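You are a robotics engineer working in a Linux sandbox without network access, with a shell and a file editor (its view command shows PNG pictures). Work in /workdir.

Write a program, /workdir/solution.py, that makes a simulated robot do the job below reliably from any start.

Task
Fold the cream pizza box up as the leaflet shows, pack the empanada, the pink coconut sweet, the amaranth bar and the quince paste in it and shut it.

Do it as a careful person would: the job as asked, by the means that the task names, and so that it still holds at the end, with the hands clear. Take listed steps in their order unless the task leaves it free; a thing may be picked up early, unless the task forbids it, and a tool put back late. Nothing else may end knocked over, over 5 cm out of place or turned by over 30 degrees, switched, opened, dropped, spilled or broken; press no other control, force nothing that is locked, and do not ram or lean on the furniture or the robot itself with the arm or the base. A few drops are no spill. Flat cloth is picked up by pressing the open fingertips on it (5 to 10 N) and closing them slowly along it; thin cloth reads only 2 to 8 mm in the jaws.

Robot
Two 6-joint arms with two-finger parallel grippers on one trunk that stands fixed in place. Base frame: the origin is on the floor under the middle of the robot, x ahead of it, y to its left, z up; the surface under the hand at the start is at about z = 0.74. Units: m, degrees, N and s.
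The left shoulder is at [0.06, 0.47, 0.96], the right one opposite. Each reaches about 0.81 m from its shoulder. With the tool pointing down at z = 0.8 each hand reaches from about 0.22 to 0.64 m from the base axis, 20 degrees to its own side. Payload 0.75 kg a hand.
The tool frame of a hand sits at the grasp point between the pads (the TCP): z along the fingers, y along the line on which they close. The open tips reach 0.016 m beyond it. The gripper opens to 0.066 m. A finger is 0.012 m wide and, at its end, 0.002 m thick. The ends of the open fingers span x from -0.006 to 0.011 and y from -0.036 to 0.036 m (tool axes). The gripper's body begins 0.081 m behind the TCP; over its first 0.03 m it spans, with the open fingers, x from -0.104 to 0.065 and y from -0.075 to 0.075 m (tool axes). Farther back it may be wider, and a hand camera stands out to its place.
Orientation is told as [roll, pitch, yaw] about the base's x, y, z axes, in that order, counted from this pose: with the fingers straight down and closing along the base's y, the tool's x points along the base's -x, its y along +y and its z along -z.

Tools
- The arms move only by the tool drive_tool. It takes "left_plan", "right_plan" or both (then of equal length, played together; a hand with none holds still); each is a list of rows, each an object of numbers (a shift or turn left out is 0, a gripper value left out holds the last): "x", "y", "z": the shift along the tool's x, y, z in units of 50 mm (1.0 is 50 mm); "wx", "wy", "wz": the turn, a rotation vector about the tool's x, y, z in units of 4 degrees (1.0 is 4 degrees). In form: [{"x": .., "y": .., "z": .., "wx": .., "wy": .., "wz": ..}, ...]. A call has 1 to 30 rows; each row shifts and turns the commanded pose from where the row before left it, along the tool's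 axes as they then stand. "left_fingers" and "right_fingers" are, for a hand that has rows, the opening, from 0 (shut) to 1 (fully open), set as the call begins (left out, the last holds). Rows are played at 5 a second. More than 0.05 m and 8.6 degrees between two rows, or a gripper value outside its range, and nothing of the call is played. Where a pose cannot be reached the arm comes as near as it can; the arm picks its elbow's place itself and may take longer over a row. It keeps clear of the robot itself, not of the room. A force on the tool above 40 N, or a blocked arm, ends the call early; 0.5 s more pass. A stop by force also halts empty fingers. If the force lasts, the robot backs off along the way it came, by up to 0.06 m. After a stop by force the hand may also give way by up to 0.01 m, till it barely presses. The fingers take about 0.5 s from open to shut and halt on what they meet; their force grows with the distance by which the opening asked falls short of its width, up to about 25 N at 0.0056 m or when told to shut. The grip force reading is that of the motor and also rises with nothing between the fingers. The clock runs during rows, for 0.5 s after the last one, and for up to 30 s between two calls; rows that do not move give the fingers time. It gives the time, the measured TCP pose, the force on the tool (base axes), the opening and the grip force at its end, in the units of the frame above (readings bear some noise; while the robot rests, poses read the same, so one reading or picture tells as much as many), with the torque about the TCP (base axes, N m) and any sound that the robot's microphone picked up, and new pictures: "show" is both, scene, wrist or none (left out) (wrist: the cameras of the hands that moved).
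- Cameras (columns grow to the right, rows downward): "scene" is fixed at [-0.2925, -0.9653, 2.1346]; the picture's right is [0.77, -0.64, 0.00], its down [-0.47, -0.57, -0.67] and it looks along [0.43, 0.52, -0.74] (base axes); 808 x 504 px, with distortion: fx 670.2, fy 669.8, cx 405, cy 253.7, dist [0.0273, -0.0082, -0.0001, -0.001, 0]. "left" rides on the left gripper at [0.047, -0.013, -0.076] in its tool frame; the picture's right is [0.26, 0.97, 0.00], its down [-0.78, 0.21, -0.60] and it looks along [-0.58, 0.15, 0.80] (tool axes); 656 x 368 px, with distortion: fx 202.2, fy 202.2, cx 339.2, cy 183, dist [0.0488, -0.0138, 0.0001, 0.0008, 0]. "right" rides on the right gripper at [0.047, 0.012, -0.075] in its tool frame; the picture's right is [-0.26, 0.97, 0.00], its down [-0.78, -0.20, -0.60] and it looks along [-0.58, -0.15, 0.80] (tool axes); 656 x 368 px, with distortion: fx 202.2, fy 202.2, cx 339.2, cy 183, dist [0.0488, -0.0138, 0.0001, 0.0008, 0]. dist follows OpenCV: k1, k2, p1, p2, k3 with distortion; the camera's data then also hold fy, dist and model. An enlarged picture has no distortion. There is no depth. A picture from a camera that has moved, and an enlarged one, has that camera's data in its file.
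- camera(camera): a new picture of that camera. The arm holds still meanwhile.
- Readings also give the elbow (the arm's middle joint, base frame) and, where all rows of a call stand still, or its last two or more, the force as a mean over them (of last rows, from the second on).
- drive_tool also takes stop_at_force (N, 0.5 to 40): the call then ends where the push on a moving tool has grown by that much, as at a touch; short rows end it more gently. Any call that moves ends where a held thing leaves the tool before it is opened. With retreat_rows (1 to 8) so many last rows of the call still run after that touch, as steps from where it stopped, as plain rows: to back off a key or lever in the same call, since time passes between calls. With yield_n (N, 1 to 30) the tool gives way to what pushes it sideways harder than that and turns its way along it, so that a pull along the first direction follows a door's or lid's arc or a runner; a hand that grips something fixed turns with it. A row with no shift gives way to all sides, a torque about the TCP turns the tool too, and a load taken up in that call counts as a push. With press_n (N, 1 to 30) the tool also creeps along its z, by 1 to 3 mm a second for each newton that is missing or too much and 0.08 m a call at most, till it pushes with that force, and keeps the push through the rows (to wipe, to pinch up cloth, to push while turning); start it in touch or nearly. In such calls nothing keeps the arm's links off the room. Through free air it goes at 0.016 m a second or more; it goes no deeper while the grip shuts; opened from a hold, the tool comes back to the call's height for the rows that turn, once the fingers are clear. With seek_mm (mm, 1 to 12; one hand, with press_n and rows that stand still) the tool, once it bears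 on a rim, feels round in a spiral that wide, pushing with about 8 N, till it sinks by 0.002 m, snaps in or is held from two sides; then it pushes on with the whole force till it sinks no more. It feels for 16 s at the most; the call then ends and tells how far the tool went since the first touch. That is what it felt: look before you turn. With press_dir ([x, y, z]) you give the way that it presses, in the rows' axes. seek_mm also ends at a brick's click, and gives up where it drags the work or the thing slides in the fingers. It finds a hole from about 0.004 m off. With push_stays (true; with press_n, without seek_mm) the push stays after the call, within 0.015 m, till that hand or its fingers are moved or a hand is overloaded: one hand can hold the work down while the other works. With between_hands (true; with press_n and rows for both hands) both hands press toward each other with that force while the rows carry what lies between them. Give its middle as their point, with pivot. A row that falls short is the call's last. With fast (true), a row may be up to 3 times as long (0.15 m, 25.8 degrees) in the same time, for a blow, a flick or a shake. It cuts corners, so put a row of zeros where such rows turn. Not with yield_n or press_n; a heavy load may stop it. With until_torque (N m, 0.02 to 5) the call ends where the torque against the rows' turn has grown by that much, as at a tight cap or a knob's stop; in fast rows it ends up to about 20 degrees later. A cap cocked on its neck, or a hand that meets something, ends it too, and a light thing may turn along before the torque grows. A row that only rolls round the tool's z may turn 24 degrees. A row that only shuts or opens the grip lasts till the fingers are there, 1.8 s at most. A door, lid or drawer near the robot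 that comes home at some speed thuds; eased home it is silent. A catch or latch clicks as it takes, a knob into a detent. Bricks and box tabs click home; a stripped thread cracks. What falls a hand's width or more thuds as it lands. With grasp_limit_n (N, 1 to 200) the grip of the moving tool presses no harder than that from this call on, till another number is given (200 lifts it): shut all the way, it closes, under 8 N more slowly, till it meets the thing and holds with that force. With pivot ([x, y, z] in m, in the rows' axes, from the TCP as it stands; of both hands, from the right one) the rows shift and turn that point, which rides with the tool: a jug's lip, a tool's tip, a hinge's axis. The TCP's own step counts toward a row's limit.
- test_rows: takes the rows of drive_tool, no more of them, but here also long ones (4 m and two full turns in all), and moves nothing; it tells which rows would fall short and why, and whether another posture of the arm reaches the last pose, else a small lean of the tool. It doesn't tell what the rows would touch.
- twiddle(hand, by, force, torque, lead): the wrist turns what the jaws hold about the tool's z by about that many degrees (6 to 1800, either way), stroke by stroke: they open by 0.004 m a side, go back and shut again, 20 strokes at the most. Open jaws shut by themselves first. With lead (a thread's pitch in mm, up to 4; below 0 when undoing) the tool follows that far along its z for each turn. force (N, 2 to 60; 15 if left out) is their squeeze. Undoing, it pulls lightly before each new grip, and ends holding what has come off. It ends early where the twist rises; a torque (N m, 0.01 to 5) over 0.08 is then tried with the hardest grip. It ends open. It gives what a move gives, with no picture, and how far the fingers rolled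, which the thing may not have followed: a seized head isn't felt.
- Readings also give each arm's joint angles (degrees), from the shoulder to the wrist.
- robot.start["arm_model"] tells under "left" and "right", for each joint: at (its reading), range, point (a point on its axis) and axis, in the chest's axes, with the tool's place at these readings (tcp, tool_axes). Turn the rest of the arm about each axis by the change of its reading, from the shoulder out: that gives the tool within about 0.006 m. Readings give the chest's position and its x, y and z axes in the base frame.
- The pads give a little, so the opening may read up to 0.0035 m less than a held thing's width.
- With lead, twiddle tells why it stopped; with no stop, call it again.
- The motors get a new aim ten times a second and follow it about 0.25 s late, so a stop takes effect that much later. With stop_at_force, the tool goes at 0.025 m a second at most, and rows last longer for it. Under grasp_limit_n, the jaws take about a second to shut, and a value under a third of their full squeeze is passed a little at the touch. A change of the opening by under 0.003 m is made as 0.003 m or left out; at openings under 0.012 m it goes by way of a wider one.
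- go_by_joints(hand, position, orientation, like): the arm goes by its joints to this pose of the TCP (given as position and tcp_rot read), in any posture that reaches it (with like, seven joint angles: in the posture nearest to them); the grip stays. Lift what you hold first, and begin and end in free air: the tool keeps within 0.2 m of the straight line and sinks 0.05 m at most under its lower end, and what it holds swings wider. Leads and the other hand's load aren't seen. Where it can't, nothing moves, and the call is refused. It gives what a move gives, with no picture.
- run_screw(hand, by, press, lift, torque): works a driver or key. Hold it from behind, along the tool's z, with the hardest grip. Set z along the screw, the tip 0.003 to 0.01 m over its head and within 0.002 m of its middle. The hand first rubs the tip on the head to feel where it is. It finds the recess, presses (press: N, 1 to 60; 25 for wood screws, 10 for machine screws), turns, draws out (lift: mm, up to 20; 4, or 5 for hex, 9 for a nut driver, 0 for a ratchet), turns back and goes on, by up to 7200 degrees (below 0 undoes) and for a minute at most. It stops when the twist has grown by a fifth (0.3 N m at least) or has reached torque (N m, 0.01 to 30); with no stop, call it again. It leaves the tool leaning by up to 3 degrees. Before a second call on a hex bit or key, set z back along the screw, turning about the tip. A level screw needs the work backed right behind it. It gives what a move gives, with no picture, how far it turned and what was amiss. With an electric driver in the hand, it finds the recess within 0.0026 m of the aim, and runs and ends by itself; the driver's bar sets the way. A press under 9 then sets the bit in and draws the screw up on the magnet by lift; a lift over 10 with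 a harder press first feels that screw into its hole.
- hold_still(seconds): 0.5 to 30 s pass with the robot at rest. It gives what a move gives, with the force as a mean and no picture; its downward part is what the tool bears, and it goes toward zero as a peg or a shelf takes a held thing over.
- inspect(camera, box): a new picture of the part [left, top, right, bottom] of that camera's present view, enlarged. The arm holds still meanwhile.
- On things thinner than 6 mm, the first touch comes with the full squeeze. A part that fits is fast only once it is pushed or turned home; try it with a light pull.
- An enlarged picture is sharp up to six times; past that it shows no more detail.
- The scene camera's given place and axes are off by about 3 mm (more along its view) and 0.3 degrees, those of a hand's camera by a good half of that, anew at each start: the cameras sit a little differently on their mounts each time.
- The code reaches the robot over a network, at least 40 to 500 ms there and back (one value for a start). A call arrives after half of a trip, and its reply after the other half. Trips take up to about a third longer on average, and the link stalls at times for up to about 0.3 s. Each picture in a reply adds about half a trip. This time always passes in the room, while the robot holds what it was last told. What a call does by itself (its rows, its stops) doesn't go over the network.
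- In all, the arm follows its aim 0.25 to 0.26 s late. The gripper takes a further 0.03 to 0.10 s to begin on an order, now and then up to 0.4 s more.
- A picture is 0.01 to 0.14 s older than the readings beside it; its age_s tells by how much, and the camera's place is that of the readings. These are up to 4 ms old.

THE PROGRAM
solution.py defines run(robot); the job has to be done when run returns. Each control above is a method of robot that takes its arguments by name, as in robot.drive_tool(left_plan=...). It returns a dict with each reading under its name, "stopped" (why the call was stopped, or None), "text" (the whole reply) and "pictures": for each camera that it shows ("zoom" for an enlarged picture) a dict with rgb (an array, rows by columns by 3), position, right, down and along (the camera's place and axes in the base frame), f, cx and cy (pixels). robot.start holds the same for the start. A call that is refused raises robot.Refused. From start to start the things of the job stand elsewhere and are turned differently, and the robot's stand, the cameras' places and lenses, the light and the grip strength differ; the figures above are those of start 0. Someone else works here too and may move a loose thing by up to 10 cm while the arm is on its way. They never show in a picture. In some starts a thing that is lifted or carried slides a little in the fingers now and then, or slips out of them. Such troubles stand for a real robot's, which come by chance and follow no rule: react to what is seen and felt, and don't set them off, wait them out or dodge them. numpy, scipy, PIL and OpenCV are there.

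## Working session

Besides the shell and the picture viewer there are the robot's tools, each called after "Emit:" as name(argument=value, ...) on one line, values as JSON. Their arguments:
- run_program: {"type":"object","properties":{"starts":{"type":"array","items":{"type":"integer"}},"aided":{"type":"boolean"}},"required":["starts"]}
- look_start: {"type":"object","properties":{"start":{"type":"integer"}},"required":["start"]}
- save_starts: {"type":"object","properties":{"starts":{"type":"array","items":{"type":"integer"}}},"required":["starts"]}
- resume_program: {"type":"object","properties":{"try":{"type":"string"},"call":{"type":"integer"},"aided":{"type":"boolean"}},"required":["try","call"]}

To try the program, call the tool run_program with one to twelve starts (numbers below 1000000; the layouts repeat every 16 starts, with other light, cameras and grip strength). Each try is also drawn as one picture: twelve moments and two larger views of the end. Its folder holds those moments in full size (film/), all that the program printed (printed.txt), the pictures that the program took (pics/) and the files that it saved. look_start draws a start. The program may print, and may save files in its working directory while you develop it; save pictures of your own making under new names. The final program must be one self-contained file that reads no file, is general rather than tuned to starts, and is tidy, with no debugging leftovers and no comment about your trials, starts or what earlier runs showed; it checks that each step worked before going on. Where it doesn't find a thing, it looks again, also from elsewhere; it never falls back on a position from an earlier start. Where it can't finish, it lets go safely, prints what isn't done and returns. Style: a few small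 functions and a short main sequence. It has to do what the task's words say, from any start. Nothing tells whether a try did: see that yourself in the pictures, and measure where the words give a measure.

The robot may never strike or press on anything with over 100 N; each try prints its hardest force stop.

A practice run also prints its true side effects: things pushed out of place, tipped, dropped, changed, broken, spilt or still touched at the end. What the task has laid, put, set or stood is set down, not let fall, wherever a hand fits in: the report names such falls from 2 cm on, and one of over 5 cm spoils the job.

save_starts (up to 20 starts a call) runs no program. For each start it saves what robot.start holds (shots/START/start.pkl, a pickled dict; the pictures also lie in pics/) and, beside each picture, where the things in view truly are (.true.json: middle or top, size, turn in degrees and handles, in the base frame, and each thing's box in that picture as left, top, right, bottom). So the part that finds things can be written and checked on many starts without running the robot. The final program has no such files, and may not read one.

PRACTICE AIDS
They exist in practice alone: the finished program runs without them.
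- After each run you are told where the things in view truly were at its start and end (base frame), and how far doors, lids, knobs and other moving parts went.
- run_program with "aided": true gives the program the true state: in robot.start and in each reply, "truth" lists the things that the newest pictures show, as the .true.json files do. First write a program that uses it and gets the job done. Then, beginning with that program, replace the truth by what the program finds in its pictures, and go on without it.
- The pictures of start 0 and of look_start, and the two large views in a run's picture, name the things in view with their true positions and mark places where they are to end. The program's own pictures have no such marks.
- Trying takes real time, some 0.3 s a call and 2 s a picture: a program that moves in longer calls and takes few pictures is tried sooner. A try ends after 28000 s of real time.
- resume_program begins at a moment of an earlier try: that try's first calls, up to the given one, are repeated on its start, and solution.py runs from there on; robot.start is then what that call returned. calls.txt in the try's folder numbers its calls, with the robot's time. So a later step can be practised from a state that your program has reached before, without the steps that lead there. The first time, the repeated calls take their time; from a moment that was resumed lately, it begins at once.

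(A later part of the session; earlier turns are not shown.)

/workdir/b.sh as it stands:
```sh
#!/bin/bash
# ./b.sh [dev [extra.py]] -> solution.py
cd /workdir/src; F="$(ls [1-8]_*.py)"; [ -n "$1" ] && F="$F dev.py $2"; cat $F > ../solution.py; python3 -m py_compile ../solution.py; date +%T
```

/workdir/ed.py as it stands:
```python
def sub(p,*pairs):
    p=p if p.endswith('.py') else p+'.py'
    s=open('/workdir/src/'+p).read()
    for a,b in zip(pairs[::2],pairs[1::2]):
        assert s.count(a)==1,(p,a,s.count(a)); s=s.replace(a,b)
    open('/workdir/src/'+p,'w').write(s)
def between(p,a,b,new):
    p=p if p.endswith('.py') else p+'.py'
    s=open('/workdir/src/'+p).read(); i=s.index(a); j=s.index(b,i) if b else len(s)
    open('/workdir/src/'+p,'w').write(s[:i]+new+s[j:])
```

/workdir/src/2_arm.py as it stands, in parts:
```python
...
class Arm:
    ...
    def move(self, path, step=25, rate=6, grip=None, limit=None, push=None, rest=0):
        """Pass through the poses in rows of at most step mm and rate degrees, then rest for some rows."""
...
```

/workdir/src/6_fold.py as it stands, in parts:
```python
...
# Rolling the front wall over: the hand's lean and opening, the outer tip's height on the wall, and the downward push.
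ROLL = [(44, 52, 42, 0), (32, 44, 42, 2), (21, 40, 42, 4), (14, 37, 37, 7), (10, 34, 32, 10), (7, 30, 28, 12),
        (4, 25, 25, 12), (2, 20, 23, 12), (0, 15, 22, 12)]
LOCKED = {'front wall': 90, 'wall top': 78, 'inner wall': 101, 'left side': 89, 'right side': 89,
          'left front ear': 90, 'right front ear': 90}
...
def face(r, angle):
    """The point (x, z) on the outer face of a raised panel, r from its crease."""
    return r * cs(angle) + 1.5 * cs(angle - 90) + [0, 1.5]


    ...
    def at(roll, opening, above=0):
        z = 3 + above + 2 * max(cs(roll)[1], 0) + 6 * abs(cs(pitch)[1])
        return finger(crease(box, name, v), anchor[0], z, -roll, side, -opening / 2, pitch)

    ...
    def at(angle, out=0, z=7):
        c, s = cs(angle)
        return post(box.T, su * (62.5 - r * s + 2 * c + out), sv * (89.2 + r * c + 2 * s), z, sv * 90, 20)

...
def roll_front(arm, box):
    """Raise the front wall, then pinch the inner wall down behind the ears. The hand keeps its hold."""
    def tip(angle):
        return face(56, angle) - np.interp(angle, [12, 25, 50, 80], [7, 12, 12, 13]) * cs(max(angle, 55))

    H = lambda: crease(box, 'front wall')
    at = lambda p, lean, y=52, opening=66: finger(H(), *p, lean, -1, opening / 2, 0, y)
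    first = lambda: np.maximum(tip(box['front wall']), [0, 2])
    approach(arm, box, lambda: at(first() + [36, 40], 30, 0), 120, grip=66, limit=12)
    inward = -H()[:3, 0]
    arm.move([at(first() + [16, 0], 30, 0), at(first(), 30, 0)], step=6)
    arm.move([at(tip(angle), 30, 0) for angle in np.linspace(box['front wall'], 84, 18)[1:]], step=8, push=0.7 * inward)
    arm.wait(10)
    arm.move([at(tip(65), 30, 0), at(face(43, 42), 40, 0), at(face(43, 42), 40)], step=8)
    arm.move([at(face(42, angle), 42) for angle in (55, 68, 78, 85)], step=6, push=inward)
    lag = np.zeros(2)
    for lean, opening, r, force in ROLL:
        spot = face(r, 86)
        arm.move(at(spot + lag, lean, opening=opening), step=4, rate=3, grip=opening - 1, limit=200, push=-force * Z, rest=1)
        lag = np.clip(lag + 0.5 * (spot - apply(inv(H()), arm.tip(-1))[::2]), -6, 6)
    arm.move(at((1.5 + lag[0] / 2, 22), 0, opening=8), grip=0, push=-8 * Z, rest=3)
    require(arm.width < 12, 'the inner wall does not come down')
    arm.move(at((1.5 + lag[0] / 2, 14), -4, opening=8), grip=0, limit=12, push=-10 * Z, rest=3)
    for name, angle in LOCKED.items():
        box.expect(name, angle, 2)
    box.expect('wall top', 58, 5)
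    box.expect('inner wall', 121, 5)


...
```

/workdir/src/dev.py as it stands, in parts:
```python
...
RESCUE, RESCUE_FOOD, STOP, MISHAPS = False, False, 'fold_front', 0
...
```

Emit:
resume_program(try="063_start15", call=363, aided=true)

```text
start 15: the program ran to its end; ended at 726 s after 42 calls; force stops 0; side effects: sweet box is still touched; sweet box front is still touched; sweet box inner is still touched; picture: runs/064_start15/film.png
truly, at the start (base frame, m): cream pizza box middle [0.432, 0.029, 0.741], turned 24.0 degrees; empanada middle [0.419, -0.283, 0.759], turned 46.0 degrees; cream pizza box inside top [0.431, 0.03, 0.743], turned 24.0 degrees; pink coconut sweet middle [0.486, -0.339, 0.759], turned -44.0 degrees; amaranth bar middle [0.414, -0.413, 0.758], turned 42.0 degrees; quince paste middle [0.349, -0.359, 0.758], turned 50.0 degrees; cream pizza box left side middle [0.335, -0.015, 0.741], turned to 0.0 degrees (shut 90.0, open 0.0); cream pizza box left back ear middle [0.29, 0.086, 0.741], turned to 0.0 degrees (shut 90.0, open 0.0); cream pizza box left front ear middle [0.382, -0.117, 0.741], turned to -0.0 degrees (shut 90.0, open 0.0); cream pizza box back wall middle [0.386, 0.13, 0.741], turned to -0.0 degrees (shut 90.0, open 0.0); cream pizza box front wall middle [0.478, -0.073, 0.741], turned to -0.0 degrees (shut 90.0, open 0.0); cream pizza box wall top middle [0.489, -0.098, 0.741], turned to -0.0 degrees (shut 90.0, open 0.0); sweets board middle [0.418, -0.349, 0.744], turned -44.0 degrees; cream pizza box left lid wing middle [0.253, 0.19, 0.741], turned to 0.0 degrees (shut 90.0, open 0.0); cream pizza box inner wall middle [0.501, -0.123, 0.741], turned to 0.0 degrees (shut 90.0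, open 0.0); cream pizza box right side middle [0.528, 0.073, 0.741], turned to -0.0 degrees (shut 90.0, open 0.0)
truly, at the end (base frame, m): cream pizza box middle [0.38, 0.028, 0.741], turned 0.0 degrees; empanada middle [0.419, -0.283, 0.759], turned 46.0 degrees; cream pizza box inside top [0.38, 0.03, 0.743], turned 0.0 degrees; pink coconut sweet middle [0.486, -0.339, 0.759], turned -44.0 degrees; amaranth bar middle [0.414, -0.413, 0.758], turned 42.0 degrees; quince paste middle [0.349, -0.359, 0.758], turned 50.0 degrees; cream pizza box wall top middle [0.381, -0.055, 0.793], turned to 44.6 degrees (shut 90.0, open 0.0); cream pizza box inner wall middle [0.381, -0.048, 0.772], turned to 123.8 degrees (shut 90.0, open 0.0); cream pizza box front wall middle [0.381, -0.058, 0.766], turned to 90.4 degrees (shut 90.0, open 0.0); cream pizza box back wall middle [0.38, 0.14, 0.742], turned to 0.1 degrees (shut 90.0, open 0.0); cream pizza box left back ear middle [0.322, 0.122, 0.767], turned to 66.0 degrees (shut 90.0, open 0.0); cream pizza box right back ear middle [0.437, 0.123, 0.767], turned to 66.7 degrees (shut 90.0, open 0.0); cream pizza box right side middle [0.463, 0.029, 0.766], turned to 87.1 degrees (shut 90.0, open 0.0); cream pizza box left side middle [0.297, 0.028, 0.766], turned to 87.1 degrees (shut 90.0, open 0.0); cream pizza box left front ear middle [0.327, -0.055, 0.767], turned to 89.9 degrees (shut 90.0, open 0.0); cream pizza box lid middle [0.379, 0.246, 0.742], turned to -0.1 degrees (shut 90.0, open 0.0)
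truly, parts that move: cream pizza box left side turns from 90 (shut) to 0 (open) degrees: 0 at the start, 0 to 140.9 on the way, 87.1 at the end; cream pizza box left back ear turns from 90 (shut) to 0 (open) degrees: 0 at the start, -13.2 to 134.9 on the way, 66 at the end; cream pizza box left front ear turns from 90 (shut) to 0 (open) degrees: -0 at the start, -22 to 135 on the way, 89.9 at the end; cream pizza box back wall turns from 90 (shut) to 0 (open) degrees: -0 at the start, -0 to 0.1 on the way, 0.1 at the end; cream pizza box front wall turns from 90 (shut) to 0 (open) degrees: -0 at the start, -0.1 to 90.4 on the way, 90.4 at the end; cream pizza box wall top turns from 90 (shut) to 0 (open) degrees: -0 at the start, -0.7 to 44.6 on the way, 44.6 at the end; cream pizza box left lid wing turns from 90 (shut) to 0 (open) degrees: 0 at the start, 0 to 0 on the way, 0 at the end; cream pizza box inner wall turns from 90 (shut) to 0 (open) degrees: 0 at the start, 0 to 148.1 on the way, 123.8 at the end
```

```bash
cd /workdir; cat > tr.sh <<'EOF'
#!/bin/bash
# tr.sh RUNDIR regex
grep -E "$2" /workdir/runs/$1/trace.txt | awk '!/ lJ | rJ /' | sed -E 's/^ *[0-9.]+ [a-z_]+//; s/stopped in row.*/STOP/; s/ \|F\|[0-9]+\// H/' | cut -c1-140
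EOF
chmod +x tr.sh; ./tr.sh 064_start15 "roll_front|press_front" | tail -n +4; tail -3 runs/064_start15/log.txt
```

```text
:981 r17 +[2,-37,81.2] -[2,-94,47.7] w66.0 g0 F[-10,-12,0] H21 FW84 IW73 SL79 FL88 SR81 FR88 
:982 rW +[2,-35,82.1] -[2,-92,48.4] w66.0 g0 F[-4,-6,0] H20 FW86 
:983 r12 +[51,-71,70.8] -[52,-121,28.4] w66.0 g0 F[-12,-6,4] H20 FW49 FL78 FR80 
:984 r7 +[53,-44,94.6] -[54,-92,49.7] w66.0 g0 F[-9,-8,2] H21 FW86 SL78 FL88 SR79 FR88 
:988 r3 +[55,-56,87.7] -[55,-92,51.6] w51.2 g1 F[4,1,2] H20 WT1 
:988 r5 +[55,-54,73.7] -[56,-90,50.2] w42.8 g0 F[-10,-10,8] H19 FW88 
:988 r5 +[55,-54,64.7] -[55,-90,50.1] w38.5 g0 F[-11,-11,12] H19 IW82 
:988 r4 +[55,-55,53.5] -[55,-90,44.0] w36.2 g2 F[-10,-8,10] H19 FW90 WT2 IW97 SL79 FL90 FR90 
:988 r3 +[55,-56,47.6] -[56,-90,40.5] w34.7 g2 F[-6,-5,13] H20 WT6 IW103 SL80 
:988 r3 +[55,-58,42.2] -[55,-89,37.3] w31.6 g11 F[-2,-1,15] H20 WT10 IW110 SL82 SR82 
:988 r3 +[55,-62,39.0] -[55,-89,35.9] w27.6 g12 F[-1,2,17] H20 WT13 IW116 SL83 SR83 
:988 r2 +[55,-65,36.7] -[55,-89,35.0] w23.1 g13 F[-2,1,18] H20 WT19 IW118 SL84 SR84 
:988 r2 +[55,-70,34.2] -[55,-89,33.5] w19.1 g20 F[-7,-5,16] H20 WT28 IW120 SL86 SR86 
:990 r4 +[55,-76,31.5] -[55,-88,31.2] w12.4 g18 F[10,12,3] H19 WT42 IW124 SL87 SR87 
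52 hold  | OFF [-1 -2  0] FL+6
MISHAP the inner wall does not come down roll_front:991<fold_front:1347 FW90 WT44 IW124 SL87 FL90 BL66 SR87 FR90 BR67
FAILED fold_front
```

```bash
cd /workdir && cat > tmp/e.py <<'EOF'
from ed import *
between('6_fold', "ROLL = [", "LOCKED = {", '''ROLL = [(44, 52, 40, 0), (32, 44, 40, 3), (21, 40, 38, 6), (12, 37, 33, 10), (6, 34, 28, 12), (2, 31, 24, 14),
        (0, 27, 21, 14), (0, 22, 19, 14), (0, 16, 18, 14)]
''')
sub('6_fold', "at(face(43, 42), 40, 0), at(face(43, 42), 40)]", "at(face(43, 42), 40, 0), at(face(43, 42), 40), at(face(37, 42), 42)]",
 "at(face(42, angle), 42)", "at(face(37, angle), 42)",
 "[::2]), -6, 6)\n    arm.move(at((1.5 + lag[0] / 2, 22), 0, opening=8), grip=0, push=-8 * Z, rest=3)", "[::2]), [-6, -9], 6)\n    arm.move(at((1.5 + lag[0] / 2, 18), 0, opening=8), grip=0, push=-8 * Z, rest=6)")
EOF
PYTHONPATH=. python3 tmp/e.py && ./b.sh dev
```

```text
22:36:26
```

Emit:
resume_program(try="063_start15", call=363, aided=true)

```text
start 15: the program ran to its end; ended at 753 s after 61 calls; force stops 0; side effects: none; picture: runs/065_start15/film.png
truly, at the start (base frame, m): cream pizza box middle [0.432, 0.029, 0.741], turned 24.0 degrees; empanada middle [0.419, -0.283, 0.759], turned 46.0 degrees; cream pizza box inside top [0.431, 0.03, 0.743], turned 24.0 degrees; pink coconut sweet middle [0.486, -0.339, 0.759], turned -44.0 degrees; amaranth bar middle [0.414, -0.413, 0.758], turned 42.0 degrees; quince paste middle [0.349, -0.359, 0.758], turned 50.0 degrees; cream pizza box left side middle [0.335, -0.015, 0.741], turned to 0.0 degrees (shut 90.0, open 0.0); cream pizza box left back ear middle [0.29, 0.086, 0.741], turned to 0.0 degrees (shut 90.0, open 0.0); cream pizza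 box left front ear middle [0.382, -0.117, 0.741], turned to -0.0 degrees (shut 90.0, open 0.0); cream pizza box back wall middle [0.386, 0.13, 0.741], turned to -0.0 degrees (shut 90.0, open 0.0); cream pizza box front wall middle [0.478, -0.073, 0.741], turned to -0.0 degrees (shut 90.0, open 0.0); cream pizza box wall top middle [0.489, -0.098, 0.741], turned to -0.0 degrees (shut 90.0, open 0.0); sweets board middle [0.418, -0.349, 0.744], turned -44.0 degrees; cream pizza box left lid wing middle [0.253, 0.19, 0.741], turned to 0.0 degrees (shut 90.0, open 0.0); cream pizza box inner wall middle [0.501, -0.123, 0.741], turned to 0.0 degrees (shut 90.0, open 0.0); cream pizza box right side middle [0.528, 0.073, 0.741], turned to -0.0 degrees (shut 90.0, open 0.0)
truly, at the end (base frame, m): cream pizza box middle [0.382, 0.027, 0.742], turned 0.0 degrees; empanada middle [0.419, -0.283, 0.759], turned 46.0 degrees; cream pizza box inside top [0.382, 0.029, 0.743], turned 0.0 degrees; pink coconut sweet middle [0.486, -0.339, 0.759], turned -44.0 degrees; amaranth bar middle [0.414, -0.413, 0.758], turned 42.0 degrees; quince paste middle [0.349, -0.359, 0.758], turned 50.0 degrees; cream pizza box wall top middle [0.383, -0.056, 0.791], turned to 78.8 degrees (shut 90.0, open 0.0); cream pizza box left side middle [0.3, 0.027, 0.766], turned to 88.9 degrees (shut 90.0, open 0.0); cream pizza box front wall middle [0.383, -0.06, 0.766], turned to 89.5 degrees (shut 90.0, open 0.0); cream pizza box inner wall middle [0.383, -0.053, 0.768], turned to 100.2 degrees (shut 90.0, open 0.0); cream pizza box left back ear middle [0.325, 0.121, 0.766], turned to 66.0 degrees (shut 90.0, open 0.0); cream pizza box right side middle [0.464, 0.027, 0.766], turned to 88.9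 degrees (shut 90.0, open 0.0); cream pizza box back wall middle [0.382, 0.138, 0.742], turned to -0.0 degrees (shut 90.0, open 0.0); cream pizza box right back ear middle [0.439, 0.121, 0.766], turned to 66.8 degrees (shut 90.0, open 0.0); cream pizza box left lid wing middle [0.286, 0.247, 0.742], turned to 0.0 degrees (shut 90.0, open 0.0); cream pizza box lid middle [0.382, 0.244, 0.741], turned to 0.0 degrees (shut 90.0, open 0.0)
truly, parts that move: cream pizza box left side turns from 90 (shut) to 0 (open) degrees: 0 at the start, 0 to 88.9 on the way, 88.9 at the end; cream pizza box left back ear turns from 90 (shut) to 0 (open) degrees: 0 at the start, 0 to 66 on the way, 66 at the end; cream pizza box left front ear turns from 90 (shut) to 0 (open) degrees: -0 at the start, -0 to 94.9 on the way, 89.6 at the end; cream pizza box back wall turns from 90 (shut) to 0 (open) degrees: -0 at the start, -0 to 0.2 on the way, -0 at the end; cream pizza box front wall turns from 90 (shut) to 0 (open) degrees: -0 at the start, -0 to 90.6 on the way, 89.5 at the end; cream pizza box wall top turns from 90 (shut) to 0 (open) degrees: -0 at the start, -0.7 to 80.7 on the way, 78.8 at the end; cream pizza box left lid wing turns from 90 (shut) to 0 (open) degrees: 0 at the start, 0 to 0 on the way, 0 at the end; cream pizza box inner wall turns from 90 (shut) to 0 (open) degrees: 0 at the start, 0 to 123.8 on the way, 100.2 at the end
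```

```bash
cd /workdir; ./tr.sh 065_start15 "roll_front|press_front" | tail -n +6; tail -3 runs/065_start15/log.txt
```

```text
:983 r13 +[50,-69,66.3] -[50,-119,22.4] w66.0 g0 F[1,1,4] H21 FW49 FL78 FR80 
:984 r7 +[54,-44,86.3] -[53,-93,41.7] w66.0 g0 F[-10,-9,0] H20 FW84 SL78 FL88 SR79 FR88 
:988 r3 +[48,-63,70.4] -[49,-100,35.4] w51.2 g0 F[9,6,-3] H20 FW71 WT1 IW89 FL85 FR85 
:988 r5 +[54,-54,69.0] -[54,-91,45.8] w43.5 g1 F[-12,-12,3] H20 FW87 FL89 FR89 
:988 r5 +[54,-54,55.9] -[54,-91,41.5] w39.6 g0 F[-11,-10,5] H20 IW94 FL93 
:988 r4 +[54,-53,50.0] -[54,-89,41.9] w36.7 g2 F[-9,-10,13] H20 FW90 WT3 IW100 SL81 FL95 FR90 
:988 r4 +[53,-54,42.7] -[54,-89,38.4] w34.7 g3 F[-14,-13,19] H19 WT10 IW106 FL91 SR81 
:988 r4 +[54,-58,36.1] -[54,-89,34.3] w31.0 g6 F[-14,-16,24] H22 WT17 IW112 SL83 SR83 
:988 r3 +[54,-62,29.3] -[54,-89,28.8] w27.3 g7 F[-4,-2,21] H21 WT26 IW115 SL85 FL90 SR85 
:988 r3 +[52,-68,20.0] -[52,-91,19.4] w22.2 g4 F[13,18,9] H21 WT41 IW119 SL86 SR86 
:988 r2 +[48,-77,11.0] -[48,-93,10.9] w16.6 g3 F[7,10,6] H19 WT51 IW124 
:990 r7 +[48,-80,10.5] -[48,-88,10.6] w8.3 g25 F[-9,-3,-0] H19 WT58 IW121 SL88 SR88 box379,25,-1 
:992 r4 +[48,-80,9.4] -[48,-89,10.0] w9.0 g13 F[-18,-17,9] H19 WT59 IW120 
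:1002 l3 +[-16,40,76.0] -[8,40,76.1] w23.8 g0 F[0,-1,-6] H20  
:699 l1 +[-16,41,77.4] -[8,41,77.5] w23.8 g0 F[-0,0,-7] H19  
:699 l11 +[-70,19,77.5] -[-70,19,77.5] w0.0 g20 F[4,-12,-5] H15  box381,25,0 
:702 l1 +[-70,19,77.4] -[-70,19,77.4] w0.0 g20 F[3,-12,-6] H13  
:1004 l7 +[-63,-82,64.1] -[-63,-82,64.1] w0.0 g20 F[-3,14,2] H12  
:1005 l3 +[-63,-84,55.6] -[-63,-84,55.6] w0.0 g19 F[0,3,5] H12  
:1008 l3 +[-63,-84,55.3] -[-63,-84,55.3] w0.0 g19 F[-2,4,14] H11  
:1010 r3 +[48,-80,9.3] -[48,-89,10.0] w9.2 g10 F[-14,-14,11] H15 WT61 IW119 
:1008 l3 +[-63,-83,54.5] -[-63,-83,54.5] w0.0 g20 F[3,-6,21] H18 WT68 IW112 
:1008 l3 +[-63,-82,54.2] -[-63,-82,54.2] w0.0 g19 F[6,-9,25] H17 WT72 IW108 
:1008 l3 +[-63,-82,53.6] -[-63,-82,53.6] w0.0 g20 F[7,-10,28] H14 WT78 IW103 
:1010 r3 +[48,-80,7.1] -[48,-89,7.8] w8.9 g14 F[-4,-3,17] H32 WT80 IW100 SL89 SR89 
:1011 l11 +[-70,17,83.1] -[-70,17,83.1] w0.0 g19 F[4,-12,-5] H18  
:1013 r3 +[47,-76,3.4] -[47,-115,6.5] w39.1 g0 F[13,11,9] H14 WT79 box383,31,0 
:1014 r3 +[47,-83,65.4] -[47,-122,68.3] w39.9 g0 F[13,15,-3] H12  box382,27,0 
54 press_front FW90 WT60 IW120 SL88 FL90 SR88 FR90
  TEXT 745.3 heard: click, click
MARK fold_front 752.2 [382.  27.] 0 FW90 WT79 IW100 SL89 FL90 BL66 SR89 FR90 BR67 39:27
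```

```bash
cd /workdir && cat > tmp/e.py <<'EOF'
from ed import *
between('6_fold', "ROLL = [", "LOCKED = {", '''ROLL = [(33, 45, 38, 2), (21, 40, 37, 6), (12, 37, 33, 10), (6, 34, 28, 12), (2, 31, 24, 13), (0, 27, 22, 12),
        (0, 22, 21, 10), (0, 16, 21, 7)]
''')
sub('6_fold', "18), 0, opening=8), grip=0, push=-8 * Z, rest=6)", "18), 0, opening=8), grip=0, push=-6 * Z, rest=6)")
EOF
PYTHONPATH=. python3 tmp/e.py && ./b.sh dev
```

```text
22:40:37
```

Emit:
resume_program(try="063_start15", call=363, aided=true)

```text
start 15: the program ran to its end; ended at 754 s after 64 calls; force stops 0; side effects: none; picture: runs/066_start15/film.png
truly, at the start (base frame, m): cream pizza box middle [0.432, 0.029, 0.741], turned 24.0 degrees; empanada middle [0.419, -0.283, 0.759], turned 46.0 degrees; cream pizza box inside top [0.431, 0.03, 0.743], turned 24.0 degrees; pink coconut sweet middle [0.486, -0.339, 0.759], turned -44.0 degrees; amaranth bar middle [0.414, -0.413, 0.758], turned 42.0 degrees; quince paste middle [0.349, -0.359, 0.758], turned 50.0 degrees; cream pizza box left side middle [0.335, -0.015, 0.741], turned to 0.0 degrees (shut 90.0, open 0.0); cream pizza box left back ear middle [0.29, 0.086, 0.741], turned to 0.0 degrees (shut 90.0, open 0.0); cream pizza box left front ear middle [0.382, -0.117, 0.741], turned to -0.0 degrees (shut 90.0, open 0.0); cream pizza box back wall middle [0.386, 0.13, 0.741], turned to -0.0 degrees (shut 90.0, open 0.0); cream pizza box front wall middle [0.478, -0.073, 0.741], turned to -0.0 degrees (shut 90.0, open 0.0); cream pizza box wall top middle [0.489, -0.098, 0.741], turned to -0.0 degrees (shut 90.0, open 0.0); sweets board middle [0.418, -0.349, 0.744], turned -44.0 degrees; cream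 pizza box left lid wing middle [0.253, 0.19, 0.741], turned to 0.0 degrees (shut 90.0, open 0.0); cream pizza box inner wall middle [0.501, -0.123, 0.741], turned to 0.0 degrees (shut 90.0, open 0.0); cream pizza box right side middle [0.528, 0.073, 0.741], turned to -0.0 degrees (shut 90.0, open 0.0)
truly, at the end (base frame, m): cream pizza box middle [0.383, 0.027, 0.742], turned 0.0 degrees; empanada middle [0.419, -0.283, 0.759], turned 46.0 degrees; cream pizza box inside top [0.383, 0.029, 0.743], turned 0.0 degrees; pink coconut sweet middle [0.486, -0.339, 0.759], turned -44.0 degrees; amaranth bar middle [0.414, -0.413, 0.758], turned 42.0 degrees; quince paste middle [0.349, -0.359, 0.758], turned 50.0 degrees; cream pizza box wall top middle [0.382, -0.057, 0.791], turned to 77.7 degrees (shut 90.0, open 0.0); cream pizza box left side middle [0.301, 0.027, 0.766], turned to 88.8 degrees (shut 90.0, open 0.0); cream pizza box front wall middle [0.382, -0.06, 0.766], turned to 89.6 degrees (shut 90.0, open 0.0); cream pizza box inner wall middle [0.382, -0.053, 0.768], turned to 101.3 degrees (shut 90.0, open 0.0); cream pizza box left back ear middle [0.326, 0.122, 0.766], turned to 66.0 degrees (shut 90.0, open 0.0); cream pizza box right side middle [0.465, 0.026, 0.766], turned to 88.8 degrees (shut 90.0, open 0.0); cream pizza box back wall middle [0.383, 0.138, 0.741], turned to -0.0 degrees (shut 90.0, open 0.0); cream pizza box right back ear middle [0.44, 0.121, 0.766], turned to 66.8 degrees (shut 90.0, open 0.0); cream pizza box left lid wing middle [0.288, 0.248, 0.742], turned to 0.0 degrees (shut 90.0, open 0.0); cream pizza box lid middle [0.384, 0.244, 0.741], turned to 0.0 degrees (shut 90.0, open 0.0)
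truly, parts that move: cream pizza box left side turns from 90 (shut) to 0 (open) degrees: 0 at the start, 0 to 88.8 on the way, 88.8 at the end; cream pizza box left back ear turns from 90 (shut) to 0 (open) degrees: 0 at the start, 0 to 66 on the way, 66 at the end; cream pizza box left front ear turns from 90 (shut) to 0 (open) degrees: -0 at the start, -0 to 99.1 on the way, 89.6 at the end; cream pizza box back wall turns from 90 (shut) to 0 (open) degrees: -0 at the start, -0 to 0.1 on the way, -0 at the end; cream pizza box front wall turns from 90 (shut) to 0 (open) degrees: -0 at the start, -0 to 91 on the way, 89.6 at the end; cream pizza box wall top turns from 90 (shut) to 0 (open) degrees: -0 at the start, -0.7 to 79.7 on the way, 77.7 at the end; cream pizza box left lid wing turns from 90 (shut) to 0 (open) degrees: 0 at the start, 0 to 0 on the way, 0 at the end; cream pizza box inner wall turns from 90 (shut) to 0 (open) degrees: 0 at the start, 0 to 126.8 on the way, 101.3 at the end
```

```bash
cd /workdir; ./tr.sh 066_start15 "roll_front|press_front" | tail -n +7; tail -3 runs/066_start15/log.txt
```

```text
:984 r7 +[53,-45,85.8] -[53,-93,41.1] w66.0 g0 F[-9,-9,0] H21 FW84 SL78 FL88 SR79 FR88 
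:988 r4 +[55,-56,69.7] -[55,-93,45.1] w44.2 g0 F[-12,-10,3] H20 IW78 
:988 r5 +[54,-55,55.7] -[54,-92,41.1] w39.6 g1 F[-9,-9,6] H19 FW87 WT2 IW96 SL80 FL94 
:988 r4 +[54,-52,50.2] -[55,-88,41.5] w36.7 g2 F[-10,-9,16] H19 FW91 WT3 IW100 SL82 FL99 SR80 FR94 
:988 r4 +[54,-59,38.3] -[54,-89,34.6] w30.0 g16 F[7,5,4] H3 FW90 WT12 IW115 SL84 FL90 SR83 FR90 STOP
:988 r3 +[52,-60,26.0] -[52,-89,24.5] w28.6 g21 F[-8,-8,14] H20 WT22 SL85 SR85 
:988 r2 +[52,-62,23.0] -[52,-89,22.5] w26.8 g2 F[-1,0,-0] H3 IW126 SL86 SR86 box383,27,0 STOP
:988 r2 +[49,-71,11.6] -[49,-93,11.7] w22.1 g3 F[14,19,1] H17 WT40 IW126 
:988 r3 +[49,-76,10.6] -[49,-92,10.8] w16.1 g2 F[14,20,-5] H16 WT50 IW124 SL88 SR88 box381,25,-1 
:990 r7 +[49,-80,10.3] -[49,-88,10.4] w8.3 g25 F[-14,-12,1] H18 WT58 IW121 
:992 r4 +[49,-80,9.6] -[49,-89,10.3] w9.0 g13 F[-14,-16,5] H19 WT59 IW120 
:1002 l3 +[-15,40,75.5] -[9,41,75.4] w23.8 g0 F[-0,0,-6] H18  
:699 l1 +[-14,40,78.7] -[10,41,78.7] w23.8 g0 F[1,0,-7] H17  
:699 l11 +[-70,18,78.7] -[-70,18,78.7] w0.0 g20 F[4,-12,-4] H20  
:702 l1 +[-69,18,78.9] -[-69,18,78.9] w0.0 g19 F[4,-11,-6] H18  
:1004 l7 +[-65,-80,63.4] -[-65,-80,63.4] w0.0 g19 F[-4,13,3] H16  
:1005 l3 +[-66,-82,56.1] -[-66,-82,56.1] w0.0 g20 F[1,-2,4] H15  
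:1008 l3 +[-65,-82,55.6] -[-65,-82,55.6] w0.0 g20 F[-2,7,13] H14  
:1010 r3 +[49,-80,9.5] -[49,-89,10.2] w9.2 g10 F[-16,-15,11] H14 WT60 
:1008 l3 +[-65,-81,54.7] -[-65,-81,54.7] w0.0 g19 F[3,-8,22] H20 WT68 IW112 
:1008 l3 +[-65,-81,54.2] -[-65,-81,54.2] w0.0 g20 F[5,-8,24] H17 WT73 IW107 
:1008 l3 +[-65,-80,53.6] -[-65,-80,53.6] w0.0 g20 F[5,-11,30] H15 WT79 IW101 SL89 SR89 
:1011 l11 +[-71,18,82.8] -[-71,18,82.8] w0.0 g19 F[4,-13,-5] H15  box383,27,-0 
:1013 r3 +[48,-64,5.5] -[48,-104,8.6] w40.0 g0 F[4,4,4] H13 WT78 
:1014 r3 +[48,-81,66.9] -[49,-121,69.8] w40.0 g0 F[14,16,-4] H12  
54 press_front FW90 WT60 IW120 SL88 FL90 SR88 FR90
  TEXT 746.8 heard: click, click
MARK fold_front 754.2 [383.  27.] 0 FW90 WT78 IW101 SL89 FL90 BL66 SR89 FR90 BR67 43:15
```

```bash
cd /workdir && cat > tmp/e.py <<'EOF'
from ed import *
sub('6_fold', "(0, 27, 22, 12),\n        (0, 22, 21, 10), (0, 16, 21, 7)]", "(0, 27, 22, 11),\n        (0, 22, 22, 7), (0, 16, 22, 5)]")
EOF
PYTHONPATH=. python3 tmp/e.py && sed -i "s/^RESCUE, RESCUE_FOOD, STOP, MISHAPS = .*/RESCUE, RESCUE_FOOD, STOP, MISHAPS = False, False, None, 2/" src/dev.py && ./b.sh dev
```

```text
22:44:06
```

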